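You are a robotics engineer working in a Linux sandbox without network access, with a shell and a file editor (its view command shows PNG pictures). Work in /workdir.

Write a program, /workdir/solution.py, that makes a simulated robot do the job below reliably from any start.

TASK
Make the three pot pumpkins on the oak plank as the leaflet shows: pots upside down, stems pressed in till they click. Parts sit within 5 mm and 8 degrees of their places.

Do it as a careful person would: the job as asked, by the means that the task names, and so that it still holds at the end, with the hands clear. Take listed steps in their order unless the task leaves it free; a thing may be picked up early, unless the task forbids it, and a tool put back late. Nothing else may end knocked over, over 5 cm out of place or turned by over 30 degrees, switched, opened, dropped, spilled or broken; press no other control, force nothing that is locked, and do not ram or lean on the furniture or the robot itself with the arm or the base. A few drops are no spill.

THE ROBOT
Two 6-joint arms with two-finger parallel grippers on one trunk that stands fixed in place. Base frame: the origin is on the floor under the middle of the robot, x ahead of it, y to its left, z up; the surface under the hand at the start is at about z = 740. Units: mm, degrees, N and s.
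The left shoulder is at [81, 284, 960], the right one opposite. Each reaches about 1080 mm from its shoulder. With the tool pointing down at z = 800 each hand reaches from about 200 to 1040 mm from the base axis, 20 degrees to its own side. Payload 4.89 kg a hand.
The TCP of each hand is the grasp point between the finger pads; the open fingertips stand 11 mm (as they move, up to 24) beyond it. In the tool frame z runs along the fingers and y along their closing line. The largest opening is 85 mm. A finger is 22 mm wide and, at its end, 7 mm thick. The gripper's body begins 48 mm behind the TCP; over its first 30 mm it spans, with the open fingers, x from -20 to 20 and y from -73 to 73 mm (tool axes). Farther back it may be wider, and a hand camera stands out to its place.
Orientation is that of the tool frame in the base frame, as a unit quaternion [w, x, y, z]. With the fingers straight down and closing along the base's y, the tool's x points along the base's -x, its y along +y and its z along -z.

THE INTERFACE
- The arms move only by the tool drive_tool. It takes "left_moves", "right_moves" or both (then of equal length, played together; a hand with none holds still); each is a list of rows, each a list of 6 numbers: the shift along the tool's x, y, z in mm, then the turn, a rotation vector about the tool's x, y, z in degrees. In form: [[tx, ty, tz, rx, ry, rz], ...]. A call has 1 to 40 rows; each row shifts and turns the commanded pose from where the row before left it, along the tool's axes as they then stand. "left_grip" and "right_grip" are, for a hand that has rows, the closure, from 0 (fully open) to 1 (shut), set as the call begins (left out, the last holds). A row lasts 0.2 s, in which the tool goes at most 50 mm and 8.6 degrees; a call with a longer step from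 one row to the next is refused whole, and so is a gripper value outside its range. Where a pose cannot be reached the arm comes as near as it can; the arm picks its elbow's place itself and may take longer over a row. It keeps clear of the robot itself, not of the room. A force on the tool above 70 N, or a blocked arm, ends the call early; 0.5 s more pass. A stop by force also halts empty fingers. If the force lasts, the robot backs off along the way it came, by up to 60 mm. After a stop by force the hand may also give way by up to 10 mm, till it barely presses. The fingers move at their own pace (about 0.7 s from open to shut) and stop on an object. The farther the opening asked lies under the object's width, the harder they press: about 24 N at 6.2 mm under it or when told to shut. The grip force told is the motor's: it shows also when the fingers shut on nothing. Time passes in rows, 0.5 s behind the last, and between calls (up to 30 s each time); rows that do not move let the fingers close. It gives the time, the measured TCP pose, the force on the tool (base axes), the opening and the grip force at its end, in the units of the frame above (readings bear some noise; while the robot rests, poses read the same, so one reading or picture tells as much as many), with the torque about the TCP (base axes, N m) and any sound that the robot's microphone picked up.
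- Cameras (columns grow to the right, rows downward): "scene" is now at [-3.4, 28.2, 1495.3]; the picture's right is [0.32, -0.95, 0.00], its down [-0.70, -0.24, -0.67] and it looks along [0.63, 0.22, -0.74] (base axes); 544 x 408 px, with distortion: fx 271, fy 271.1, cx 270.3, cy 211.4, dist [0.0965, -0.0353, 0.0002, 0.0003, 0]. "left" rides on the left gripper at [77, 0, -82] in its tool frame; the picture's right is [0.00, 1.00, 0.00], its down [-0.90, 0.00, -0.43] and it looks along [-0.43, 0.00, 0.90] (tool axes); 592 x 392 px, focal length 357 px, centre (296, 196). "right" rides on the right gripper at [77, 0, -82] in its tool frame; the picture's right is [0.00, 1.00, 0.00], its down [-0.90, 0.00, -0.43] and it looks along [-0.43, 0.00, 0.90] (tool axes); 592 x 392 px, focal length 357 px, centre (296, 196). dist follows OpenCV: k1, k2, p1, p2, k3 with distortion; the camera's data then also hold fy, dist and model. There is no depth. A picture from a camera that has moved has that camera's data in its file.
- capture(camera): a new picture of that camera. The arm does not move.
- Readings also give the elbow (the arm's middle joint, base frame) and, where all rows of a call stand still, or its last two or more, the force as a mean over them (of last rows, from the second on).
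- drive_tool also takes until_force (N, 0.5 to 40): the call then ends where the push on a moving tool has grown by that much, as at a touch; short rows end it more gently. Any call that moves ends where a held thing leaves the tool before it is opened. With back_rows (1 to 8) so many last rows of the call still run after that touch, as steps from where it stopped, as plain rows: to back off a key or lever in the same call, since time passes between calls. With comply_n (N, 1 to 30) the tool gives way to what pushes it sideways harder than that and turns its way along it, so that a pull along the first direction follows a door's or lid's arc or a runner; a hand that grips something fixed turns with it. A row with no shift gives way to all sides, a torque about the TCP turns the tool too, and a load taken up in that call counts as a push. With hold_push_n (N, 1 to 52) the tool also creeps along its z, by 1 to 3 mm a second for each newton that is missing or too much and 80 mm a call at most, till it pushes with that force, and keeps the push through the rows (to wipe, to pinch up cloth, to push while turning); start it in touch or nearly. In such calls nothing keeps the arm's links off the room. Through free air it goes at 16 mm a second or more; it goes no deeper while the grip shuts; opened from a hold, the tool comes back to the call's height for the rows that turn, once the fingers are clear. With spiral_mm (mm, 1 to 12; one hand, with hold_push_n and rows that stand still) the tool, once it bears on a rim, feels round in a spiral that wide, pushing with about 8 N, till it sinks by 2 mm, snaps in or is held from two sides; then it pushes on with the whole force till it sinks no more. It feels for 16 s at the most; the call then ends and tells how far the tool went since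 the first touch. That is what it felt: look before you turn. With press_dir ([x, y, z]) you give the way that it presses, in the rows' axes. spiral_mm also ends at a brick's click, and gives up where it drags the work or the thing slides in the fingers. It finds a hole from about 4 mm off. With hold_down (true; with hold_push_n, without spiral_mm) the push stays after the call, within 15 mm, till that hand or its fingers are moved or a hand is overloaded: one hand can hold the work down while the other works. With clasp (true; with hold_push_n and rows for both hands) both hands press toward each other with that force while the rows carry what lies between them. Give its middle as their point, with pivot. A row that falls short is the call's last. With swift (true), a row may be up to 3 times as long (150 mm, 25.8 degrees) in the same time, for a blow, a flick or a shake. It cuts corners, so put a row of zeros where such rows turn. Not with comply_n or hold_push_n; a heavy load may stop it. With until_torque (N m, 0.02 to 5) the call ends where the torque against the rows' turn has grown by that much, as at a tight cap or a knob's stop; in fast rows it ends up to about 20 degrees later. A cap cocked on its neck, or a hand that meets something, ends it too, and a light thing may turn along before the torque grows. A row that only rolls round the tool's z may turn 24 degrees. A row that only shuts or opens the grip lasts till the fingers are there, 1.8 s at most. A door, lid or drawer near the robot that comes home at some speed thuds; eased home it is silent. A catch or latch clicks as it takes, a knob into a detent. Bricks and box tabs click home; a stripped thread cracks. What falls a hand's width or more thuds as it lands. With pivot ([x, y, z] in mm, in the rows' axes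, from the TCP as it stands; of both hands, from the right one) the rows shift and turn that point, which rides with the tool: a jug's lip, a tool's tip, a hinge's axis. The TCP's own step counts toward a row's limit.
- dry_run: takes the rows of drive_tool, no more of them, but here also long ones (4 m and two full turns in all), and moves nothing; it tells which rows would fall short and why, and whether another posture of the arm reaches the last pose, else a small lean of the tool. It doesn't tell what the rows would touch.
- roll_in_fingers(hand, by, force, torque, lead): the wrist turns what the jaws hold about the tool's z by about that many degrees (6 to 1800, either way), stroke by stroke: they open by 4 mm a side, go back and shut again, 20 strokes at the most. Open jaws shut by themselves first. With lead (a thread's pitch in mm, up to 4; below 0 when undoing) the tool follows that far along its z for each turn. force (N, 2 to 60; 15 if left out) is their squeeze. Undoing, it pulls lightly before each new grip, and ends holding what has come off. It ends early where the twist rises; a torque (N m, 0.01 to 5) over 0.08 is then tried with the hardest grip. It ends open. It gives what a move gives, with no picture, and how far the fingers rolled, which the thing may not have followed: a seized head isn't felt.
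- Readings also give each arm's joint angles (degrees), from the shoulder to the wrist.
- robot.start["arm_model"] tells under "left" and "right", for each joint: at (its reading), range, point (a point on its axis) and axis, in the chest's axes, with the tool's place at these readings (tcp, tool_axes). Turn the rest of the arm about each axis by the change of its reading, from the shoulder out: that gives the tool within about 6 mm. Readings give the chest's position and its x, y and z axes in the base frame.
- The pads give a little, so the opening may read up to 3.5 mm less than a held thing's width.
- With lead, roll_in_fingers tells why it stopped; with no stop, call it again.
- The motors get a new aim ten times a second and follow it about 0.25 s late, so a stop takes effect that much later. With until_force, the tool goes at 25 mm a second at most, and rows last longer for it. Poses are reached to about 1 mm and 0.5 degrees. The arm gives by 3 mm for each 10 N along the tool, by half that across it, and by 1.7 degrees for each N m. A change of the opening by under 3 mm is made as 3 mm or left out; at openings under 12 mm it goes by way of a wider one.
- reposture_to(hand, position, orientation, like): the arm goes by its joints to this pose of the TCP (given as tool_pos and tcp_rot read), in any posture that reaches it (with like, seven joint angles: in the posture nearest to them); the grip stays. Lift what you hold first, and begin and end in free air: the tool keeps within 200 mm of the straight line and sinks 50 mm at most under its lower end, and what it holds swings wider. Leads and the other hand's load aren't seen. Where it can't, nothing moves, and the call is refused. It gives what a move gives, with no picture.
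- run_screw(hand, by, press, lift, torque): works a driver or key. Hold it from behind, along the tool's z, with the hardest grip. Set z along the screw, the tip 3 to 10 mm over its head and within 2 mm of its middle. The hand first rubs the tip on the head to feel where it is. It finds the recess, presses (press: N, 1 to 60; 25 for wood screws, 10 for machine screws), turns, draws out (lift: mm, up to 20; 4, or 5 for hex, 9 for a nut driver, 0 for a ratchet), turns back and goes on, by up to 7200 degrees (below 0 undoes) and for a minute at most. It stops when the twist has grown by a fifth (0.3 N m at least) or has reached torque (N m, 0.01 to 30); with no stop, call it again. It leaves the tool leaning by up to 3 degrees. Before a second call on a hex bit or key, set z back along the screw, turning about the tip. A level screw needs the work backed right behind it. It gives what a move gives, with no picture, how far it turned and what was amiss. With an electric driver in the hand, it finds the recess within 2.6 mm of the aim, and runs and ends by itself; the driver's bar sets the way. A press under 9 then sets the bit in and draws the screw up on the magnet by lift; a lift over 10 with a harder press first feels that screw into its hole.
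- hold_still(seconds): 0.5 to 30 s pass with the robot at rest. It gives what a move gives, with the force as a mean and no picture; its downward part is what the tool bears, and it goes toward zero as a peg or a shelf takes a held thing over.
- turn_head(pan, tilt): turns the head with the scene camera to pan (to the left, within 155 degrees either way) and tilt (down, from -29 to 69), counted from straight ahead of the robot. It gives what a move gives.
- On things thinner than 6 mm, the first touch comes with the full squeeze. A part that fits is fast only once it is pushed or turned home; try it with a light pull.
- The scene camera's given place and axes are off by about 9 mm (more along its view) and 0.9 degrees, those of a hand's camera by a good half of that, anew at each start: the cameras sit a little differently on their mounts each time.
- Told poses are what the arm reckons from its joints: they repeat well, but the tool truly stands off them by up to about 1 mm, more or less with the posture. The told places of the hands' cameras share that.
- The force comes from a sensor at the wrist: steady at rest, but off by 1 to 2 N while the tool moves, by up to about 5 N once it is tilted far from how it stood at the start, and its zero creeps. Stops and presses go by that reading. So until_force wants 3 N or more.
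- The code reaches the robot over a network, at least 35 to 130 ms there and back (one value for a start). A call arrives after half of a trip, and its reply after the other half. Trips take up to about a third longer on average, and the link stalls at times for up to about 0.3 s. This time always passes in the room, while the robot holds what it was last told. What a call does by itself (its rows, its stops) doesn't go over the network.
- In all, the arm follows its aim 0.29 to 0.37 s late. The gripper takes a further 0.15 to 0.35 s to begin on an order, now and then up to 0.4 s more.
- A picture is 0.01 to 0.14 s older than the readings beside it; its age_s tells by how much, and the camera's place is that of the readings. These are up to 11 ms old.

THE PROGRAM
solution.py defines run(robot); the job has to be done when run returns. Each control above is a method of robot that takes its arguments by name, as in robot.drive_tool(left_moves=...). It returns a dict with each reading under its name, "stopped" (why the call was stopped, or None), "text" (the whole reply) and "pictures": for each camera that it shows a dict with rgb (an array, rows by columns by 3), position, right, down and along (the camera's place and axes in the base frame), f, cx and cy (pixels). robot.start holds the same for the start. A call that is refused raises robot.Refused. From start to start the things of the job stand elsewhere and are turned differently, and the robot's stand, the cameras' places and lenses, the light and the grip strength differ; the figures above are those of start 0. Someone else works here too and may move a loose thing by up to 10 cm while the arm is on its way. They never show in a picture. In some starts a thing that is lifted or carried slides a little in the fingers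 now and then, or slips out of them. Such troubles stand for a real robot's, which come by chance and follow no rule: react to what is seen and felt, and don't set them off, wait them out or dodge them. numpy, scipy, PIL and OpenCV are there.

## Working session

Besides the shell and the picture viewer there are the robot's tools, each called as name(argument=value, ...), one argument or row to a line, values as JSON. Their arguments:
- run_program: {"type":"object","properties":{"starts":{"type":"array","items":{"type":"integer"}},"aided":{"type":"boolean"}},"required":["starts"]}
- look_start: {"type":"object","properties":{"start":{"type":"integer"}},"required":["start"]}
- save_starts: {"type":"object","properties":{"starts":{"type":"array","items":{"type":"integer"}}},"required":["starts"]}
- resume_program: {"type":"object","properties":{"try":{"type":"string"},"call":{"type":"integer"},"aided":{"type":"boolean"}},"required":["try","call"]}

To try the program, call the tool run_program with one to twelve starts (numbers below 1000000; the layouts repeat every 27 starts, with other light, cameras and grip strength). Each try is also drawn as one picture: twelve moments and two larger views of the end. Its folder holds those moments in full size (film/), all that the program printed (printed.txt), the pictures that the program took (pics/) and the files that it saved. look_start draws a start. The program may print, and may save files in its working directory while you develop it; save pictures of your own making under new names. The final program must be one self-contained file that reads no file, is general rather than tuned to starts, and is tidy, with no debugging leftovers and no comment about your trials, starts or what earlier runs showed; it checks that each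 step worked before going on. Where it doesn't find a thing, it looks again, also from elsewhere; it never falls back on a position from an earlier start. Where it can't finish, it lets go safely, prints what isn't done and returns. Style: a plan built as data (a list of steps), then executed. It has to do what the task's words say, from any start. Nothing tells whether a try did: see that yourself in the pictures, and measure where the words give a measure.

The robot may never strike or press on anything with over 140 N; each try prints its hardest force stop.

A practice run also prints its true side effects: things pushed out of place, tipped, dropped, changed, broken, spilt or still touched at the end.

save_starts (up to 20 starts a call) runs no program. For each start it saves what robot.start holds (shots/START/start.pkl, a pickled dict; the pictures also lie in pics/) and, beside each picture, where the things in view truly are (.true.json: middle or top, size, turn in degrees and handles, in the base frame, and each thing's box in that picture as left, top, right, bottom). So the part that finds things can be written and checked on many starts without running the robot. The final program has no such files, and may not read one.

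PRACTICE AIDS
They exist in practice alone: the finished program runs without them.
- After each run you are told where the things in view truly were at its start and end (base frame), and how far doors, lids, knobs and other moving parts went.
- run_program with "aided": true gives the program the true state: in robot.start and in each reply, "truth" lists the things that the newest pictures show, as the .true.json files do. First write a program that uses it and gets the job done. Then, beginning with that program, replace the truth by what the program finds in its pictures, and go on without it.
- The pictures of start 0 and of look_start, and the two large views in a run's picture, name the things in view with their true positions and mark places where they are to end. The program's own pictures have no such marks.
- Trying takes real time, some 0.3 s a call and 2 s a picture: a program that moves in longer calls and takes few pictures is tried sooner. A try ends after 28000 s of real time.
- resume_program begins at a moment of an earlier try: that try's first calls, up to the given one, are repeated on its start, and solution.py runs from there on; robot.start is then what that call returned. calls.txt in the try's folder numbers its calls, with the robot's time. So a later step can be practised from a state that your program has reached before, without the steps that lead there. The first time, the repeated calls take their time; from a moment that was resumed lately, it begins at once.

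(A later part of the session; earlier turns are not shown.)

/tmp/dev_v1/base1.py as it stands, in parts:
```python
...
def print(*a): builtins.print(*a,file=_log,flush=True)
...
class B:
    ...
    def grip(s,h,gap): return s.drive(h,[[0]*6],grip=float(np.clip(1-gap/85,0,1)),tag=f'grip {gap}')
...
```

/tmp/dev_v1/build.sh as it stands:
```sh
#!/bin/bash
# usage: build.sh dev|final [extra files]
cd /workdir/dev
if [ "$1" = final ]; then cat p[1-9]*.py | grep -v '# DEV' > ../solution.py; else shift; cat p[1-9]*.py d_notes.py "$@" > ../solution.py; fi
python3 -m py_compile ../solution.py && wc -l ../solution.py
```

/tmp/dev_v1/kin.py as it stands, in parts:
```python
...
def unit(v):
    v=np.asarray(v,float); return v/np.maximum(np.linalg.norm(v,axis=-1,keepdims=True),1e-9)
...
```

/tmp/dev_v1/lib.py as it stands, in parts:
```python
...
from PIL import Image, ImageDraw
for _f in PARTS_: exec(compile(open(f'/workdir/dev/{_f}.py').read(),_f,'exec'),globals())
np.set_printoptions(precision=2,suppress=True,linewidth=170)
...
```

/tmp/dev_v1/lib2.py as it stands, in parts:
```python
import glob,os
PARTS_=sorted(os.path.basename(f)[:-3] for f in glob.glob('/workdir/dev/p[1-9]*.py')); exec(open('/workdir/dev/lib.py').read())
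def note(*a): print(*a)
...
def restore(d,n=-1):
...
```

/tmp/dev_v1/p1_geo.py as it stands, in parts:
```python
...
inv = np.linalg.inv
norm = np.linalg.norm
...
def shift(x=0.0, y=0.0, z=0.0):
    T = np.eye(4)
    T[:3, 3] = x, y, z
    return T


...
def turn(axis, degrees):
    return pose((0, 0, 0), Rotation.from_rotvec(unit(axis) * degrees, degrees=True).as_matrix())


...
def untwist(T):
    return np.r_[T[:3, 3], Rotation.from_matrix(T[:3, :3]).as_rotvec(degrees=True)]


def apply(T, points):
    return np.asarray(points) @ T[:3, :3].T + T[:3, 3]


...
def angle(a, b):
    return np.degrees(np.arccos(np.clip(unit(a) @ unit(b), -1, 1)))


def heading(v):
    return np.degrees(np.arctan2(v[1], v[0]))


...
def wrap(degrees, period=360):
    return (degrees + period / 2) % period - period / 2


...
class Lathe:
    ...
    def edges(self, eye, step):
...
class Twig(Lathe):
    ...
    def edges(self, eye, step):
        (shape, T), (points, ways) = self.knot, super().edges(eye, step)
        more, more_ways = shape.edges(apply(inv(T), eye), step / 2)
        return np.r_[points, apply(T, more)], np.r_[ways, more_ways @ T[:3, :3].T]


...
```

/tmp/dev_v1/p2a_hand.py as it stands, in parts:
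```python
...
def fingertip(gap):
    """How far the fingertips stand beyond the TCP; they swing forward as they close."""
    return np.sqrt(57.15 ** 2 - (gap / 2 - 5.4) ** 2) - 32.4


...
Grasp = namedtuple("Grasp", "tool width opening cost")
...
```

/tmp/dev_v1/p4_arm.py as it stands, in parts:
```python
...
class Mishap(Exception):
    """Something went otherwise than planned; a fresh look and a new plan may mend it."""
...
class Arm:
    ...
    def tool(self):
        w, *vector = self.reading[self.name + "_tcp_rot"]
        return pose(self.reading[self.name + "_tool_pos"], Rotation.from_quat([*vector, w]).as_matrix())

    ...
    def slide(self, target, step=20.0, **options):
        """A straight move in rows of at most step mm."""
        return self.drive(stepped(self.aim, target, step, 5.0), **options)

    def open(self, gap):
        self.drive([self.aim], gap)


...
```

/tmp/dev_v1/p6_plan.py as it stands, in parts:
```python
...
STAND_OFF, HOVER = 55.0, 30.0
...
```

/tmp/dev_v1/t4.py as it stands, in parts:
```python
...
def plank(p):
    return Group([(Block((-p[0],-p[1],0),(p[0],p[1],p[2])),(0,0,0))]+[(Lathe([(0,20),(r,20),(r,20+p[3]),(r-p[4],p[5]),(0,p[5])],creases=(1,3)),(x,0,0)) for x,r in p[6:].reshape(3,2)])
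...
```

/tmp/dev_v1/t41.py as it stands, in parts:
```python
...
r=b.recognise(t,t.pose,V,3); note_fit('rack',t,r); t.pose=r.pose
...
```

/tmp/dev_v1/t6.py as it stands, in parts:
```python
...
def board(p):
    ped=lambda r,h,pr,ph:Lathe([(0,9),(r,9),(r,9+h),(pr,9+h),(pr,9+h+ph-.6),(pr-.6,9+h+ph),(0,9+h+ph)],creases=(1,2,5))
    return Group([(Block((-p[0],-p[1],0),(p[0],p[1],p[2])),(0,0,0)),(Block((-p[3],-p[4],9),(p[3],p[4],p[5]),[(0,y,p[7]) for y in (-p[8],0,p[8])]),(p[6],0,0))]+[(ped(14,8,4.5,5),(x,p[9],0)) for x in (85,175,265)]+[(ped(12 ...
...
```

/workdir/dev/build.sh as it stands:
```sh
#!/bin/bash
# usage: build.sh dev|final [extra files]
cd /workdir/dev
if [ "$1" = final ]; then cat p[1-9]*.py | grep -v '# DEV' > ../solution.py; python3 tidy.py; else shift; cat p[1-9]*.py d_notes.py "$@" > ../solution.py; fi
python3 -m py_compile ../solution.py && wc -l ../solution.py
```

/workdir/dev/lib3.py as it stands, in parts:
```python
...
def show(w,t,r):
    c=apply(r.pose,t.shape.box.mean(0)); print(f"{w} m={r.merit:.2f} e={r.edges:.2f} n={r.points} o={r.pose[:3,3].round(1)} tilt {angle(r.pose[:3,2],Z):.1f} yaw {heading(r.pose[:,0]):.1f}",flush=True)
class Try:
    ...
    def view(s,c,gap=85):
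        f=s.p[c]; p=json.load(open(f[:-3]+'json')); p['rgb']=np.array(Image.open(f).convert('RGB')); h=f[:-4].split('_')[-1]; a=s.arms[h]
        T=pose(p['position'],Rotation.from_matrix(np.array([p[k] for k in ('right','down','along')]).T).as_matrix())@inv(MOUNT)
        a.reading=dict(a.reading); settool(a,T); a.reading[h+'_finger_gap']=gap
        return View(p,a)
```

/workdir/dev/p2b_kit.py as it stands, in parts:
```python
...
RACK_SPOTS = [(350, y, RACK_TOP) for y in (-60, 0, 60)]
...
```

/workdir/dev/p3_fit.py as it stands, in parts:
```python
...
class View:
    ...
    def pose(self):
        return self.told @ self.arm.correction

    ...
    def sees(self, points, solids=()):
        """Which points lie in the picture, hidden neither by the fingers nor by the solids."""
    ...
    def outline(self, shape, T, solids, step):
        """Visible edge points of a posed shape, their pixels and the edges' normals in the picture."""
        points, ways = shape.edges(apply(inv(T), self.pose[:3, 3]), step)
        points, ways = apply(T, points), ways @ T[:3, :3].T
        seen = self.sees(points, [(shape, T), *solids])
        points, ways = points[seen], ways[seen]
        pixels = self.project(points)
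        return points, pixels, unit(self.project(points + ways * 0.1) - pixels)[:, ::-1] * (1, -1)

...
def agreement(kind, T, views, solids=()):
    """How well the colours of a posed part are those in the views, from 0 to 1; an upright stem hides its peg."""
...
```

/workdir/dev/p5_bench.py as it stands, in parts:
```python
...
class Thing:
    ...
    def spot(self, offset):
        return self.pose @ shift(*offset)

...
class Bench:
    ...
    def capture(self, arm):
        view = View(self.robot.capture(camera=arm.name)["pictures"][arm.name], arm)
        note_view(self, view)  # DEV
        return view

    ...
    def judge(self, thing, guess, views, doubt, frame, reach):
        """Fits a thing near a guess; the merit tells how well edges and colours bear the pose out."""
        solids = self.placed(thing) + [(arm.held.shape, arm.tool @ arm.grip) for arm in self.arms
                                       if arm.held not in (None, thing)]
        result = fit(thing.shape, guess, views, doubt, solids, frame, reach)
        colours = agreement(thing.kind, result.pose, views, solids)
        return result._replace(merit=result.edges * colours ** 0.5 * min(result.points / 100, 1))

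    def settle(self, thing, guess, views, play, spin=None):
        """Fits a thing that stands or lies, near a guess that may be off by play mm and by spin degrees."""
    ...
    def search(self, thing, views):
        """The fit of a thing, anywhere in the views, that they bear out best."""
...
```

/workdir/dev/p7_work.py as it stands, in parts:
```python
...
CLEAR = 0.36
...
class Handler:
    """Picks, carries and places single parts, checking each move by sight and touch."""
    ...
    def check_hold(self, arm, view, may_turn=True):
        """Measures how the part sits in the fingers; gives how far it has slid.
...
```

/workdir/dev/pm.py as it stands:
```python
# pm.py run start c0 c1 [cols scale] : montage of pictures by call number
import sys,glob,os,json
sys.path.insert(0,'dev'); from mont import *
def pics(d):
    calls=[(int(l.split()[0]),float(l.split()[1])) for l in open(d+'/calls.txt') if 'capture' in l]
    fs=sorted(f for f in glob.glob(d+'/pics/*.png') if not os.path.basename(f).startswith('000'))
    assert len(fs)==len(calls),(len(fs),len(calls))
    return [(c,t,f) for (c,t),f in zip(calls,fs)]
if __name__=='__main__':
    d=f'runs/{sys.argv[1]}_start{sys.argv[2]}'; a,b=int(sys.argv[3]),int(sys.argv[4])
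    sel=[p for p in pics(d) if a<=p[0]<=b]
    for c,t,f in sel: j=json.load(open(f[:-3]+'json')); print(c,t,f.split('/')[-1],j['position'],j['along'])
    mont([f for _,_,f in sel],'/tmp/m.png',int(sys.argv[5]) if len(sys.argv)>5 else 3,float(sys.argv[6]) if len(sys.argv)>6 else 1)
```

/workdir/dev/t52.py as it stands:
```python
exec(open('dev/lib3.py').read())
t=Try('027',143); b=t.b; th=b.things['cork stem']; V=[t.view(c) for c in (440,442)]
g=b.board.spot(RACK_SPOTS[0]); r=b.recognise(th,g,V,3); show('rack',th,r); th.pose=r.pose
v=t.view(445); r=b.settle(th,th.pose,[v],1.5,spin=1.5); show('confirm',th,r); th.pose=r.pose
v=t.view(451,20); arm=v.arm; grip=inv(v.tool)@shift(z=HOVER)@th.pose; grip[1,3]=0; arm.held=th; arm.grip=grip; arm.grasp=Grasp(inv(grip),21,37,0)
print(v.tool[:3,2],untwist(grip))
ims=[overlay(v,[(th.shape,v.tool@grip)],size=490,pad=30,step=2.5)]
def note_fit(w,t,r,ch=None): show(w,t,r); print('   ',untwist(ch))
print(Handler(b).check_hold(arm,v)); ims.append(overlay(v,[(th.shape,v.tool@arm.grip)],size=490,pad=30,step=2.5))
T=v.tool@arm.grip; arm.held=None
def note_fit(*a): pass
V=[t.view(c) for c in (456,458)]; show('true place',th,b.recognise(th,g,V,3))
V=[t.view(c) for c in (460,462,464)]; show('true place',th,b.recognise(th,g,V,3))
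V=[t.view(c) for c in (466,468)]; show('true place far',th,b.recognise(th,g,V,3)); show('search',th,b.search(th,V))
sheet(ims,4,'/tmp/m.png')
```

View /tmp/m.png

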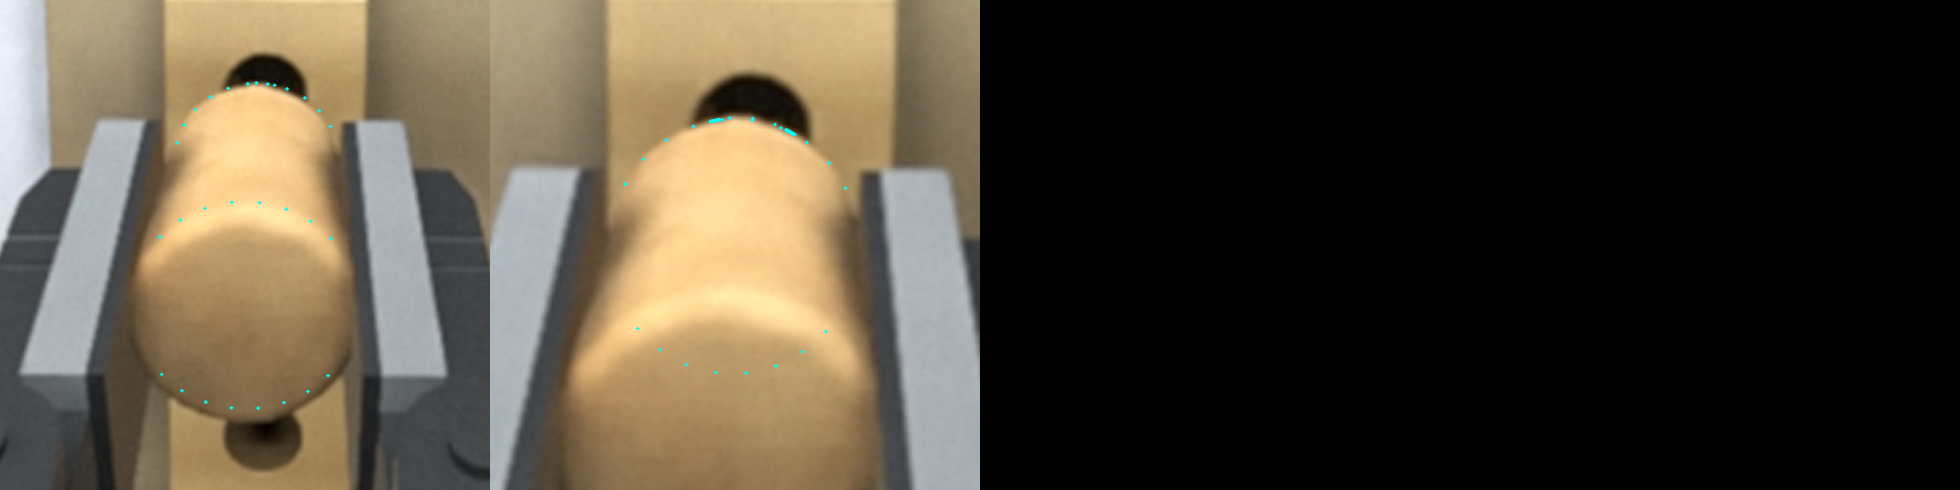

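```bash
cd /workdir; awk '{printf "%s:%s%s ", $1, $2, ($4=="capture"?"C":"")}' runs/027_start145/calls.txt | tr ' ' '\n' | sed -n 130,215p | tr '\n' ' '; echo; python3 dev/pm.py 027 145 135 200 6 0.5 | cut -d'[' -f1,2 | tr '\n' ';'
```

```text
130:373.1C 131:377.3 132:377.4C 133:381.8 134:381.8C 135:386.0 136:386.0C 137:394.6 138:394.7C 139:396.4 140:397.4 141:400.9 142:402.5 143:404.2 144:404.3C 145:413.3 146:413.3C 147:422.9 148:423.0C 149:424.2 150:427.5 151:428.8 152:431.0 153:437.6 154:437.7C 155:441.9 156:441.9C 157:447.3 158:447.3C 159:449.1 160:450.0 161:453.6 162:455.8 163:457.7 164:457.8C 165:469.8 166:471.4 167:473.3 168:473.4C 169:474.6 170:477.8 171:479.2 172:481.3 173:485.1 174:485.2C 175:489.4 176:489.4C 177:494.0 178:494.1C 179:498.3 180:498.3C 181:502.8 182:502.9C 183:507.1 184:507.1C 185:511.5 186:511.6C 187:513.2 188:514.1 189:517.7 190:519.9 191:521.9 192:523.7 193:530.3 194:530.4C 195:534.6 196:534.6C 197:545.4 198:545.5C 199:549.7 200:549.7C 201:553.9 202:554.0C 203:559.5 204:559.6C 205:561.2 206:562.2 207:565.7 208:567.7 209:569.7 210:569.7C 211:579.8 212:579.9C 213:581.9 214:582.0C 215:583.1 
136 386.0 162_left.png [823.8, 100.4, 1063.9] ;138 394.7 164_left.png [801.0, 406.9, 941.8] ;144 404.3 170_left.png [791.2, 412.3, 916.3] ;146 413.3 173_left.png [652.0, 391.6, 887.8] ;148 423.0 175_left.png [718.7, 662.6, 903.6] ;154 437.7 182_left.png [629.5, 648.0, 967.1] ;156 441.9 184_left.png [629.6, 485.1, 967.2] ;158 447.3 186_left.png [675.4, 399.5, 822.1] ;164 457.8 192_left.png [676.0, 439.1, 813.2] ;168 473.4 197_left.png [871.8, 97.5, 940.1] ;174 485.2 203_left.png [852.7, 203.2, 979.4] ;176 489.4 205_left.png [852.9, 42.4, 978.9] ;178 494.1 207_left.png [845.3, 417.9, 1016.8] ;180 498.3 210_left.png [846.2, 236.4, 1016.1] ;182 502.9 212_left.png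 [845.9, 418.3, 1017.0] ;184 507.1 214_left.png [845.9, 235.5, 1017.0] ;186 511.6 216_left.png [761.5, 104.7, 898.5] ;194 530.4 225_left.png [629.6, 226.1, 936.4] ;196 534.6 227_left.png [629.6, 79.2, 936.3] ;198 545.5 229_left.png [729.3, 219.7, 935.8] ;200 549.7 231_left.png [602.3, 145.5, 935.9] ;
```

View /tmp/m.png

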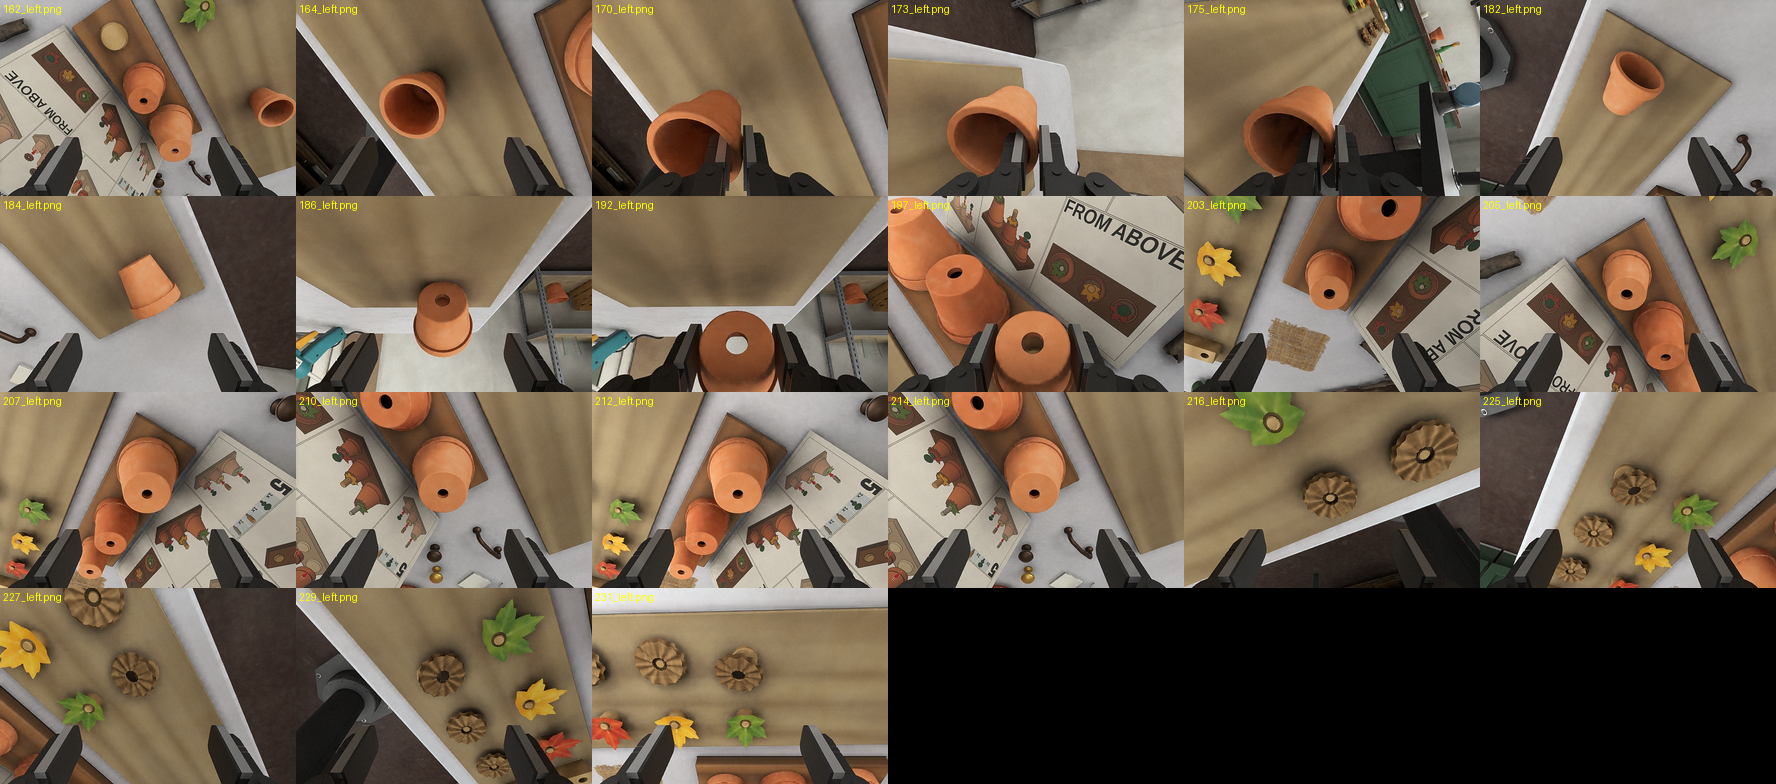

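```bash
cd /workdir; cp -r dev /tmp/dev_v2; sed -n 25,62p dev/p7_work.py; sed -n 143,160p dev/p7_work.py; sed -n 220,243p dev/p5_bench.py
```

```text
            thing.pose = result.pose
            return True
        before, thing.doubted = thing.doubted, thing.middle
        return before is not None and norm(before - thing.middle) < 2.5

    def check_hold(self, arm, view, may_turn=True):
        """Measures how the part sits in the fingers; gives how far it has slid.

        It may have slid down between the pads, and with may_turn they may have turned it a little.
        """
        thing, before = arm.held, arm.grip
        pinch, down = shift(z=fingertip(arm.grasp.width) - 5), unit(-view.tool[2, :3] * (1, 0, 1))
        turns = [turn(Z, 5), turn(Z, -5)] + [turn(before[:3, 2], a) for a in (-15, 15) if thing.kind.period == 360]
        slides = [shift(*(far * down + aside * np.cross(Y, down))) @ turn(Y, swing)
                  for far, aside, swing in itertools.product((0, 6, 12, 19, 26), (0, -6, 6), (0, -18, 18))]

        def tried(move):
            guess = view.tool @ pinch @ move @ inv(pinch) @ before
            return self.bench.judge(thing, guess, [view], (2, 1, 2, 2.5, 6, 4), view.tool[:3, :3], 6)

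        def worth(other):
            return other.edges * min(other.points / (0.7 * unmoved.points + 1), 1)

        result = unmoved = tried(np.eye(4))
        note_fit("hold", thing, result, inv(view.tool) @ result.pose @ inv(before))  # DEV
        for moves, enough, margin in [(turns, 1.8 * CLEAR, 1.1)] * may_turn + [(slides, 1.5 * CLEAR, 1.3)]:
            if result.edges < enough:
                other = max(map(tried, moves), key=worth)
                result = other if worth(other) > margin * result.edges else result
        if result is not unmoved: note_fit("hold wide", thing, result, inv(view.tool) @ result.pose @ inv(before))  # DEV
        if result.edges > CLEAR and result.points > 15:
            arm.grip = inv(view.tool) @ result.pose
        change = untwist(inv(before) @ arm.grip)
        return norm(change[:3]) + 0.5 * norm(change[3:])

    def withdraw(self, arm, opening):
        """Opens the fingers and takes the hand back along them."""
        arm.held = None
                return self.withdraw(arm, arm.grasp.opening)
            arm.slide(shift(z=HOVER - height) @ arm.aim, 6)
        raise Mishap(f"the {thing.name} met something on its way down")

    def push(self, arm):
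        """Pushes the held stem down harder and harder till it clicks, then eases off; tells whether it clicked."""
        thing, touch, slack = arm.held, arm.tool[2, 3], (arm.aim - arm.tool)[2, 3]
        for _ in range(12):
            if thing.clicked or norm(arm.force) > HARDEST_PUSH or touch - arm.tool[2, 3] > 7:
                break
            arm.slide(shift(z=-2.5) @ arm.aim, 0.9)
        note("pressed", thing.name, thing.clicked, arm.force, round(touch - arm.tool[2, 3], 1))  # DEV
        arm.slide(shift(z=slack - (arm.aim - arm.tool)[2, 3]) @ arm.aim, 3)
        return thing.clicked

    def set_down(self, arm, target):
        beyond, allowed = (0.5, 3.5) if isinstance(arm.held.shape, Sheet) else (2.0, 5.3)
        self.lower(arm, target, beyond, allowed if is_level(target, 15) else 8.0)

    def search(self, thing, views):
        """The fit of a thing, anywhere in the views, that they bear out best."""
        floor = (lambda points: self.floor(points, thing)) if thing.kind.grasps else lambda points: TABLE
        others, tried, fits = self.placed(thing), [], []
        known = [apply(T, (RACK if shape is BOARD else shape).skin(10)) for shape, T in others if shape is not PLANK]
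        found = [pair for view in views for pair in proposals(thing.kind, view, floor, known)]
        for _, guess in sorted(found, key=lambda pair: -pair[0]):
            ends = apply(guess, thing.shape.box * (Z if thing.kind.grasps else X))
            if any(norm(ends - old, axis=1).max() < 9 for old in tried):
                continue
            if np.mean(nearest(others + self.leaflet, apply(guess, thing.skin)) < -3) > 0.2:
                continue
            if any(shape is thing.shape and norm(T[:3, 3] - guess[:3, 3]) < 30 for shape, T in others):
                continue
            tried.append(ends)
            fits.append(self.settle(thing, guess, views, 4))
            note("    try", round(_, 2), apply(guess, thing.shape.box.mean(0)), round(fits[-1].merit, 2), fits[-1].points)  # DEV
            if len(tried) == 8:
                break
        return self.recognise(thing, max(fits, key=lambda result: result.merit).pose, views, 4) if fits else Fit()

    def measure(self, thing, guess):
        """Looks closely at where a thing is thought to be, and takes down its pose if it is there or near by."""
```

```bash
cd /workdir; cat > dev/t54.py <<'EOF'
exec(open('dev/lib3.py').read())
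for d in sorted(glob.glob('runs/026_*'))[:8]:
    L=open(d+'/log.txt').read()
    for kind in ('confirm','hold','measure'):
        ns=[int(x) for x in re.findall(r'\n  v(\d+) [^\n]*\n'+kind+' second collar',L)][:1]
        for n in ns:
            b,arm,v=restore(d,n); th=b.things['second collar']; T=v.tool@arm.grip if arm.held else th.pose
            V=[v] if kind!='measure' else [v,restore(d,n-1)[2]]
            T=b.judge(th,T,V,(1,1,1,2,2,2),T[:3,:3],3).pose
            R=[b.judge(th,T@turn(Z,a),V,(.5,.5,.5,1,1,1),T[:3,:3],2) for a in range(0,180,30)]
            print(d[5:],kind,n,' '.join('%.3f'%r.edges for r in R),'OK' if np.argmax([r.edges for r in R])==0 else '--',flush=True)
EOF
OMP_NUM_THREADS=1 python3 dev/t54.py
```

```text
026_start117 confirm 67 0.553 0.538 0.536 0.533 0.543 0.551 OK
026_start117 hold 68 0.506 0.513 0.535 0.503 0.497 0.513 --
026_start117 measure 71 0.608 0.609 0.601 0.595 0.600 0.606 --
026_start118 confirm 75 0.556 0.554 0.552 0.546 0.549 0.560 --
026_start118 hold 76 0.455 0.472 0.471 0.458 0.450 0.449 --
026_start118 measure 79 0.602 0.595 0.594 0.589 0.606 0.606 --
026_start120 confirm 68 0.483 0.490 0.491 0.507 0.494 0.482 --
026_start120 hold 69 0.441 0.447 0.448 0.432 0.433 0.450 --
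026_start120 measure 72 0.601 0.601 0.600 0.599 0.602 0.607 --
026_start121 confirm 67 0.527 0.523 0.506 0.498 0.484 0.510 OK
026_start121 hold 68 0.508 0.492 0.498 0.508 0.497 0.497 OK
026_start121 measure 71 0.603 0.598 0.593 0.602 0.603 0.606 --
026_start125 confirm 97 0.585 0.596 0.611 0.600 0.589 0.579 --
026_start125 hold 98 0.572 0.603 0.590 0.597 0.586 0.575 --
026_start125 measure 102 0.574 0.575 0.573 0.567 0.580 0.583 --
026_start126 confirm 67 0.535 0.542 0.534 0.521 0.528 0.537 --
026_start126 hold 68 0.443 0.453 0.460 0.448 0.439 0.438 --
026_start126 measure 71 0.513 0.508 0.511 0.514 0.517 0.519 --
026_start127 confirm 71 0.514 0.518 0.513 0.505 0.508 0.514 --
026_start127 hold 72 0.420 0.431 0.439 0.412 0.409 0.411 --
026_start127 measure 75 0.526 0.516 0.516 0.520 0.526 0.529 --
026_start128 confirm 67 0.577 0.565 0.571 0.568 0.581 0.579 --
026_start128 hold 68 0.541 0.515 0.525 0.526 0.525 0.495 OK
026_start128 measure 71 0.620 0.617 0.614 0.615 0.622 0.625 --
```

```bash
cd /workdir; python3 - <<'EOF'
def rep(f,a,b):
    s=open(f).read(); assert s.count(a)==1,(f,a,s.count(a)); open(f,'w').write(s.replace(a,b))
s=open('dev/p7_work.py').read()
i=s.index('    def check_hold'); j=s.index('    def withdraw')
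s=s[:i]+'''    def check_hold(self, arm, view, may_turn=True):
        """Measures how the part sits in the fingers; gives how far it has moved.

        It may have slid down between the pads, a twig may have rolled, and with may_turn the pads may have turned it.
        """
        thing, before = arm.held, arm.grip
        pinch, down = shift(z=fingertip(arm.grasp.width) - 5), unit(-view.tool[2, :3] * (1, 0, 1))
        turns = [turn(Z, 5), turn(Z, -5)] + [turn(before[:3, 2], a) for a in (-15, 15) if thing.kind.period == 360]
        slides = [shift(*(far * down + aside * np.cross(Y, down))) @ turn(Y, swing)
                  for far, aside, swing in itertools.product((0, 6, 12, 19, 26), (0, -6, 6), (0, -18, 18))]

        def moved(moves):
            return [view.tool @ pinch @ move @ inv(pinch) @ before for move in moves]

        def rolled(T):
            return [T @ turn(Z, roll) for roll in range(-48, 49, 12) if roll and isinstance(thing.shape, Twig)]

        def tried(guess):
            return self.bench.judge(thing, guess, [view], (2, 1, 2, 2.5, 6, 4), view.tool[:3, :3], 6)

        def worth(other):
            return other.edges * min(other.points / (0.7 * unmoved.points + 1), 1)

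        def bettered(result, guesses, margin):
            other = max(map(tried, guesses), key=worth, default=result)
            return other if worth(other) > margin * result.edges else result

        result = unmoved = tried(view.tool @ before)
        note_fit("hold", thing, result, inv(view.tool) @ result.pose @ inv(before))  # DEV
        if may_turn and result.edges < 1.8 * CLEAR:
            result = bettered(result, moved(turns), 1.1)
        if result.edges < 1.5 * CLEAR:
            result = bettered(result, moved(slides) + rolled(result.pose), 1.3)
        result = bettered(result, rolled(result.pose), 1.15)
        if result is not unmoved: note_fit("hold wide", thing, result, inv(view.tool) @ result.pose @ inv(before))  # DEV
        if result.edges > CLEAR and result.points > 15:
            arm.grip = inv(view.tool) @ result.pose
        change = untwist(inv(before) @ arm.grip)
        return norm(change[:3]) + 0.5 * norm(change[3:])

'''+s[j:]
open('dev/p7_work.py','w').write(s)
rep('dev/p7_work.py','''        """Pushes the held stem down harder and harder till it clicks, then eases off; tells whether it clicked."""
        thing, touch, slack = arm.held, arm.tool[2, 3], (arm.aim - arm.tool)[2, 3]
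''','''        """Pushes the held stem down harder and harder till it clicks, then eases off; tells whether it clicked.

        A twig gets a last look first, as its turn cannot be mended after the click.
        """
        thing, before, touch, slack = arm.held, arm.grip, arm.tool[2, 3], (arm.aim - arm.tool)[2, 3]
        if isinstance(thing.shape, Twig) and not thing.clicked:
            self.check_hold(arm, self.bench.capture(arm), may_turn=False)
            if abs(heading((inv(before) @ arm.grip)[:, 0])) > 5:
                arm.slide(shift(z=HOVER) @ arm.aim, 6)
                raise Mishap(f"the {thing.name} rolled in the fingers")
''')
rep('dev/p3_fit.py','''        """Visible edge points of a posed shape, their pixels and the edges' normals in the picture."""
        points, ways = shape.edges(apply(inv(T), self.pose[:3, 3]), step)
        points, ways = apply(T, points), ways @ T[:3, :3].T
        seen = self.sees(points, [(shape, T), *solids])
''','''        """Visible edge points of a posed shape, but for edges seen end-on; their pixels and their normals there."""
        points, ways = shape.edges(apply(inv(T), self.pose[:3, 3]), step)
        points, ways = apply(T, points), ways @ T[:3, :3].T
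        across = norm(np.cross(ways, unit(points - self.pose[:3, 3])), axis=1)
        seen = self.sees(points, [(shape, T), *solids]) & (across > 0.2)
''')
rep('dev/p5_bench.py','''        """The fit of a thing, anywhere in the views, that they bear out best."""
''','''        """The fit of a thing, anywhere in the views, that they bear out best; a stem may also stand in a hole."""
''')
rep('dev/p5_bench.py','''        for _, guess in sorted(found, key=lambda pair: -pair[0]):
''','''        holes = [thing.bound, *map(self.board.spot, RACK_SPOTS)] if thing.has_peg else []
        holes = [(np.inf, T) for T in holes if T is not None and agreement(thing.kind, T, views, others) > 0.3]
        for _, guess in sorted(found + holes, key=lambda pair: -pair[0]):
''')
rep('dev/p5_bench.py','if len(tried) == 8:','if len(tried) == 8 + len(holes):')
EOF
dev/build.sh dev; grep -l "109" dev/t[34]*.py; OMP_NUM_THREADS=1 python3 dev/t52.py; cat dev/t43.py | head -40
```

```text
1885 ../solution.py
dev/t41.py
rack m=0.54 e=0.55 n=217 o=[690.5 -36.5 770.4] tilt 0.0 yaw -90.2
confirm m=0.59 e=0.63 n=96 o=[690.5 -37.  770.6] tilt 0.0 yaw -90.2
[-0.26  0.   -0.97] [  -4.68    0.     33.12 -119.49  119.09  -15.59]
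hold m=0.25 e=0.53 n=49 o=[690.2 -36.7 802.4] tilt 0.8 yaw -90.4
    [ 0.33  0.01 -1.71  0.47  0.68  0.32]
2.27451472796705
true place m=0.51 e=0.51 n=217 o=[690.  -35.9 772.7] tilt 0.0 yaw -90.2
true place m=0.45 e=0.45 n=325 o=[690.  -36.2 772.3] tilt 0.0 yaw -90.2
true place far m=0.50 e=0.51 n=218 o=[689.9 -35.7 773.1] tilt 0.0 yaw -90.2
search m=0.50 e=0.51 n=218 o=[689.9 -35.7 773.2] tilt 0.0 yaw -90.2
exec(open('dev/lib2.py').read())
import sys
def note(*a): pass
d=sys.argv[1]; name=sys.argv[2]
L=open(d+'/log.txt').read().split('\n'); vs=[]; cur=[]
for l in L:
    m=re.match(r'  v(\d+) ',l)
    if m: cur.append(int(m[1]))
    m=re.match(r'(search|measure|stock|confirm|hold|first) (?!near)(.*?) m=(\S+) e=(\S+)',l)
    if m:
        if m[2]==name and m[1] in('search','measure') and cur:
            b,arm,v=restore(d,cur[-1]); V=list(loadrun(d,cur)[0].values()); t=b.things[name]
            r=b.search(t,V)
            print(m[1],cur,V[0].arm.name,m[3],m[4],'->',round(r.merit,2),round(r.edges,2),None if r.pose is None else apply(r.pose,t.shape.box.mean(0)).round(),flush=True)
        cur=[]
    if l.startswith('STEP'): break
```

```bash
cd /workdir; cat dev/t41.py | head -30; cat > dev/t55.py <<'EOF'
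import sys,re,glob
def space(root):
    ns={}; src=open('dev/lib2.py').read().replace("exec(open('/workdir/dev/lib.py').read())","exec(open('/workdir/dev/lib.py').read().replace('/workdir/dev/{_f}','%s/{_f}'),globals())"%root)
    exec(src,ns); ns['note']=lambda *a:None; ns['note_fit']=lambda *a:None; return ns
O,N=space('/tmp/dev_v2'),space('/workdir/dev'); np=N['np']
for d in sys.argv[1:]:
    L=open(d+'/log.txt').read(); k=0; worst=0
    for m in re.finditer(r'\n  v(\d+) [^\n]*\n(hold|confirm) (\w+ \w+)',L):
        n=int(m[1]); out=[]
        for S in (O,N):
            b,arm,v=S['restore'](d,n)
            if m[2]=='hold':
                prev=re.findall(r'\n(hold|confirm|measure|sits\?) ',L[:m.start()])[-1]
                ch=S['Handler'](b).check_hold(arm,v,prev=='confirm' or not arm.held.has_peg); out.append((arm.grip,ch))
            elif m[3] in b.things:
                t=b.things[m[3]]; r=b.settle(t,t.pose,[v],1.5,spin=1.5); out.append((r.pose,r.edges))
        if not out: continue
        dv=N['untwist'](np.linalg.inv(out[0][0])@out[1][0]); k+=1
        if np.linalg.norm(dv[:3])>.5 or np.linalg.norm(dv[3:])>1.2 or (m[2]=='confirm' and abs(out[0][1]-out[1][1])>.04): print(d[5:],n,m[2],m[3],dv.round(1),round(out[0][1],2),round(out[1][1],2),flush=True)
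    print(d,k,'views',flush=True)
EOF
export OMP_NUM_THREADS=1; D=($(ls -d runs/026_* runs/025_start{113,122,136,111})); (timeout 540 python3 dev/t55.py ${D[@]:0:8} > /tmp/r1.txt 2>&1 &  timeout 540 python3 dev/t55.py ${D[@]:8} > /tmp/r2.txt 2>&1; wait); cat /tmp/r1.txt /tmp/r2.txt
```

```text
exec(open('dev/lib2.py').read())
import json
from PIL import Image
d='runs/024_start109'
def note(*a): print(*a)
def note_fit(w,t,r,change=None): print(w,t.name,f"m={r.merit:.2f} e={r.edges:.2f} n={r.points}",r.pose[:3,3].round(1),'tilt',round(angle(r.pose[:3,2],Z),1),'yaw',round(heading(r.pose[:,0]),1),'' if change is None else untwist(change).round(1))
fs=sorted(glob.glob(d+'/v*.pkl'))
n=[i for i,f in enumerate(fs) if pickle.load(open(f,'rb'))['held']=='birch stem'][-2]
b,arm,v=restore(d,n)
mount=inv(v.tool)@v.told; grip0=arm.grip
def load(k,gap):
    p=json.load(open(f'runs/023_start109/pics/{k}_left.json')); p['rgb']=np.array(Image.open(f'runs/023_start109/pics/{k}_left.png').convert('RGB'))
    w=View(p,arm); w.tool=w.told@inv(mount); w.gap=gap; return w
t=b.things['birch stem']; arm.held=None
V=[load(k,85) for k in (570,572,574,576)]
r=b.recognise(t,t.pose,V,3); note_fit('rack',t,r); t.pose=r.pose
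arm.held=t; H=Handler(b)
w=load(586,17); arm.grip=inv(shift(z=-HOVER)@w.tool)@t.pose; print(untwist(inv(grip0)@arm.grip).round(1))
arm.grasp=Grasp(None,17.5,33,0)
for k in (586,590,592):
    w=load(k,17); settool(arm,w.tool); print(k,H.check_hold(arm,w))
runs/025_start111 48 views
runs/025_start113 66 views
runs/025_start122 58 views
025_start136 149 hold knob stem [-0.   1.4 -1.8  4.1  3.6 -2.2] 4.86 2.39
runs/025_start136 58 views
runs/026_start117 49 views
runs/026_start118 52 views
026_start120 28 hold large pot [ 1.7 -0.6  0.2 -0.4 -1.2  0.2] 0.24 2.26
runs/026_start120 52 views
runs/026_start121 56 views
runs/026_start125 71 views
026_start126 122 hold birch stem [ 0.2 -0.3 -0.5  3.2  1.  37.3] 3.59 19.97
runs/026_start126 51 views
runs/026_start127 57 views
runs/026_start128 52 views
runs/026_start129 48 views
026_start130 153 hold knob stem [-0.1 -0.1  0.5 -0.9 -0.6  0.3] 1.61 1.44
runs/026_start130 51 views
runs/026_start131 48 views
026_start132 72 hold little pot [-0.8 -0.3  0.1 -0.3  0.8 -0.3] 4.06 3.5
runs/026_start132 61 views
```

```bash
cd /workdir; cat > dev/t56.py <<'EOF'
exec(open('dev/lib3.py').read())
for d in sys.argv[1:]:
    L=open(d+'/log.txt').read()
    for n in [int(x) for x in re.findall(r'\n  v(\d+) [^\n]*\nhold birch',L)]:
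        try: b,arm,v=restore(d,n)
        except Exception as e: continue
        th=arm.held; T=v.tool@arm.grip; J=lambda G:b.judge(th,G,[v],(2,1,2,2.5,6,4),v.tool[:3,:3],6)
        eye=unit(apply(inv(T),v.pose[:3,3])-19*Z); r0=J(T)
        R=[J(r0.pose@turn(Z,a)) for a in range(-48,49,12) if a]
        R=[(r.edges*min(r.points/(.7*r0.points+1),1)/r0.edges,heading((inv(r0.pose)@r.pose)[:,0])) for r in R]; q=max(r for r in R if abs(r[1])>5)
        if q[0]>1.02: print(d[5:],n,'az %4.0f el %3.0f'%(wrap(heading(eye)-166),angle(eye,Z)),'plank' if abs((inv(b.plank.pose)@T)[1,3])<20 else '     ','e0 %.2f ratio %.2f roll %.0f'%(r0.edges,*q),flush=True)
EOF
export OMP_NUM_THREADS=1; ls -d runs/02[0-4]_* | tr '\n' ' '; (timeout 500 python3 dev/t56.py runs/026_* runs/025_* > /tmp/r1.txt 2>&1 & timeout 500 python3 dev/t56.py $(for d in runs/02[0-24]_*; do [ -f $d/log.txt ] && echo $d; done) > /tmp/r2.txt 2>&1; wait); cat /tmp/r1.txt; echo; cat /tmp/r2.txt; python3 dev/t41.py
```

```text
runs/023_start100 runs/023_start101 runs/023_start102 runs/023_start103 runs/023_start104 runs/023_start105 runs/023_start106 runs/023_start107 runs/023_start108 runs/023_start109 runs/023_start110 runs/023_start99 runs/024_start109 026_start126 122 az  -35 el  25       e0 0.48 ratio 1.16 roll 37
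026_start127 132 az   57 el  24       e0 0.58 ratio 1.04 roll -22
026_start130 117 az   54 el  25       e0 0.58 ratio 1.05 roll -12
026_start130 118 az   62 el  24       e0 0.55 ratio 1.09 roll -11
026_start132 147 az   15 el  37       e0 0.43 ratio 1.36 roll 19
025_start134 177 az -177 el  26       e0 0.66 ratio 1.02 roll -12
025_start136 163 az  -61 el  75       e0 0.57 ratio 1.10 roll 12
025_start136 170 az   45 el  68       e0 0.47 ratio 1.07 roll -23

rack birch stem m=0.60 e=0.62 n=441 [ 765.5 -112.8  771. ] tilt 0.0 yaw -33.5 
[ 0.4 -0.8  1.8  0.2 -0.6  0.5]
hold birch stem m=0.36 e=0.72 n=52 [ 765.7 -112.3  801.3] tilt 1.6 yaw -34.5 [ 0.5 -1.5 -0.1 -1.8 -0.3  0.1]
586 1.5405220485356068
hold birch stem m=0.29 e=0.60 n=50 [997.3 329.2 880.9] tilt 3.6 yaw -90.0 [ 1.5 -0.5  0.4 -0.5 -2.7 -0.8]
hold wide birch stem m=0.31 e=0.73 n=44 [997.8 329.  880.8] tilt 4.0 yaw -103.5 [ 1.7 -3.1  0.8 -8.1 -2.1 10.5]
590 7.215296738321621
hold birch stem m=0.32 e=0.74 n=44 [997.4 327.9 879.8] tilt 0.6 yaw -89.8 [ 0.   0.1 -0.1  0.3 -0.3 -0.3]
592 0.47844100250882327
```

```bash
cd /workdir; python3 - <<'EOF'
def rep(f,a,b):
    s=open(f).read(); assert s.count(a)==1,(f,a,s.count(a)); open(f,'w').write(s.replace(a,b))
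rep('dev/p7_work.py','''            return [T @ turn(Z, roll) for roll in range(-48, 49, 12) if roll and isinstance(thing.shape, Twig)]
''','''            """A twig's poses after a roll, as far as its knot would show it."""
            rolls = [T @ turn(Z, roll) for roll in range(-48, 49, 12) if roll and isinstance(thing.shape, Twig)]
            return [R for R in rolls if view.sees(apply(R @ thing.shape.knot[1], [Z]), [(thing.shape, R)])[0]]
''')
rep('dev/p7_work.py','rolled(result.pose), 1.15)','rolled(result.pose), 1.2)')
EOF
dev/build.sh dev; cat > dev/t57.py <<'EOF'
exec(open('dev/lib3.py').read())
def note_fit(w,t,r,ch=None): show('   '+w,t,r)
for st,rack,pre,hold,yaw in ((144,(385,387,389,391),394,(400,403),-89),(141,(441,443,445,447),450,(456,459),150)):
    t=Try('027',st); b=t.b; th=b.things['birch stem']; V=[t.view(c) for c in rack]
    show('search in rack',th,b.search(th,V[:2]))
    g=b.board.spot(RACK_SPOTS[0]); g=shift(*g[:3,3])@turn(Z,yaw); th.pose=b.settle(th,g,V,3,20).pose
    v=t.view(pre); th.pose=b.settle(th,th.pose,[v],1.5,spin=1.5).pose
    v=t.view(hold[0],16); arm=v.arm; arm.grip=inv(v.tool)@shift(z=HOVER)@th.pose; arm.grip[1,3]=0; arm.held=th; arm.grasp=Grasp(None,17.5,33,0)
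    for c,m in zip(hold+hold[1:],(True,False,False)):
        t0=time.time(); print(st,c,Handler(b).check_hold(arm,t.view(c,16),m),round(time.time()-t0,1))
EOF
export OMP_NUM_THREADS=1; python3 dev/t57.py & python3 dev/t41.py > /tmp/r2.txt; wait; cat /tmp/r2.txt; sed -n 1,60p dev/ideal.py
```

```text
1887 ../solution.py
search in rack m=0.51 e=0.55 n=245 o=[ 612.8 -168.6  772. ] tilt 0.0 yaw -88.8
   hold m=0.34 e=0.72 n=75 o=[ 611.3 -168.7  801.1] tilt 1.0 yaw -88.2
144 400 1.3493900167856667 0.5
   hold m=0.27 e=0.49 n=77 o=[847.7 276.4 879.4] tilt 1.2 yaw -89.5
   hold wide m=0.35 e=0.69 n=77 o=[847.5 276.2 879.3] tilt 2.0 yaw -67.5
144 403 11.949516725730755 3.4
   hold m=0.34 e=0.69 n=76 o=[847.5 276.1 879.2] tilt 2.0 yaw -67.8
144 403 0.28873767785281695 0.4
search in rack m=0.56 e=0.63 n=211 o=[ 566.2 -290.1  771. ] tilt 0.0 yaw 150.7
   hold m=0.52 e=0.70 n=78 o=[ 565.  -291.3  800.8] tilt 0.8 yaw 150.7
141 456 1.0160472836574723 0.7
   hold m=0.35 e=0.50 n=78 o=[793.  180.3 879.5] tilt 0.3 yaw -92.5
   hold wide m=0.46 e=0.69 n=79 o=[792.7 180.1 879.2] tilt 2.2 yaw -67.3
141 459 12.234084566367574 5.6
   hold m=0.45 e=0.68 n=77 o=[792.7 180.  879. ] tilt 2.2 yaw -67.3
141 459 0.17038249145623358 0.7
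rack birch stem m=0.60 e=0.62 n=441 [ 765.5 -112.8  771. ] tilt 0.0 yaw -33.5 
[ 0.4 -0.8  1.8  0.2 -0.6  0.5]
hold birch stem m=0.36 e=0.72 n=52 [ 765.7 -112.3  801.3] tilt 1.6 yaw -34.5 [ 0.5 -1.5 -0.1 -1.8 -0.3  0.1]
586 1.5405220485356068
hold birch stem m=0.29 e=0.60 n=50 [997.3 329.2 880.9] tilt 3.6 yaw -90.0 [ 1.5 -0.5  0.4 -0.5 -2.7 -0.8]
hold wide birch stem m=0.31 e=0.73 n=44 [997.8 329.  880.8] tilt 4.0 yaw -103.5 [ 1.7 -3.1  0.8 -8.1 -2.1 10.5]
590 7.215296738321621
hold birch stem m=0.32 e=0.74 n=44 [997.4 327.9 879.8] tilt 0.6 yaw -89.8 [ 0.   0.1 -0.1  0.3 -0.3 -0.3]
592 0.47844100250882327
# whole job with ideal perception on a kinematic robot; args: run folders
import sys,os,pickle,json,time,glob,re
import numpy as np
sys.path.insert(0,'/workdir/dev'); from fake import Fake
def main(d):
    n=int(d.split('start')[1])%27; L=open(d+'/log.txt').read(); v=int(re.search(r'\n  v(\d+)',L[L.index('STEP'):])[1]); P=pickle.load(open(f'{d}/v{v:03d}.pkl','rb'))['poses']
    os.makedirs(f'/tmp/id{n}',exist_ok=True); os.chdir(f'/tmp/id{n}')
    G={'__name__':'sol'}; exec(compile(open('/workdir/solution.py').read(),'/workdir/solution.py','exec'),G)
    B,U,H=G['Bench'],G['Builder'],G['Handler']; rob=Fake(n,G); st={}
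    def survey(s):
        for k,T in P.items(): s.things[k].pose=T
        s.fence()
    def find(s,t):
        if isinstance(t.shape,G['Sheet']) and t.pose[2,3]>800: t.pose=t.pose.copy(); t.pose[2,3]=st[t.name][2,3]
    B.survey=survey; B.find=find; B.capture=lambda s,a:True; H.confirm=lambda *a:True; H.check_hold=lambda *a,**k:0
    route=B.route
    def rt(s,arm,target,gap):
        r=route(s,arm,target,gap)
        if r is None and sys._getframe(1).f_code.co_name=='travel':
            e=np.array([arm.aim,target]); print('NOROUTE',flush=True,end=' ');print(arm.held and arm.held.name,e[:,:3,3].round().tolist(),arm.inverse(e).round().tolist(),s.room(arm,e,arm.gap).round(1),arm.strain(e).round(1))
            for nm,k in (('start',0),('end',1)):
                t=G['straight'](e[k],G['shift'](z=110)@e[k],10); print('  up',nm,arm.gap,s.room(arm,t,arm.gap).round(1),s.room(arm,t,gap).round(1),arm.strain(t).round(1),flush=True)
            pickle.dump(dict(poses={k:t.pose for k,t in s.things.items()},e=e,gap=(arm.gap,gap),arm=arm.name),open('/tmp/noroute.pkl','wb'))
            if os.environ.get('HALT'): os._exit(0)
        return r
    B.route=rt
    pick=H.pick
    def pk(s,t,leg): st['w']=leg.grasp.width; st.setdefault('legs',[]).append(t.name[0]+t.name.split()[1][0]+leg.arm.name[0].upper()+('*' if leg.grasp.cost>=5 else '')); _=t.has_peg and st['legs'].append('(%.0f,%s,t%.0f,c%.1f)'%(G['angle'](G['apply'](leg.grasp.tool,G['MOUNT'][:3,3])-19*G['Z'],G['Z']),'K' if G['apply'](leg.grasp.tool,G['MOUNT'][:3,3])[0]<-10 else '-',G['angle'](leg.grasp.tool[:3,2],-G['Z']),leg.grasp.cost)); return pick(s,t,leg)
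    H.pick=pk; goal=U.goal
    def gl(s,step): st[step.part]=goal(s,step); return st[step.part]
    U.goal=gl; dt=rob.drive_tool
    def drive(**k):
        o=dt(**k)
        for h in ('left','right'):
            if k.get(h+'_grip')==1: o[h+'_finger_gap']=st['w']-1
        o['text']='click' if sys._getframe(4).f_code.co_name=='push' else ''; return o
    rob.drive_tool=drive; t=time.time(); G['run'](rob); print(n,round(time.time()-t),'s sim',rob.o['clock'],' '.join(st['legs']),flush=True)
for d in [os.path.abspath(d) for d in sys.argv[1:]]: main(d)
```

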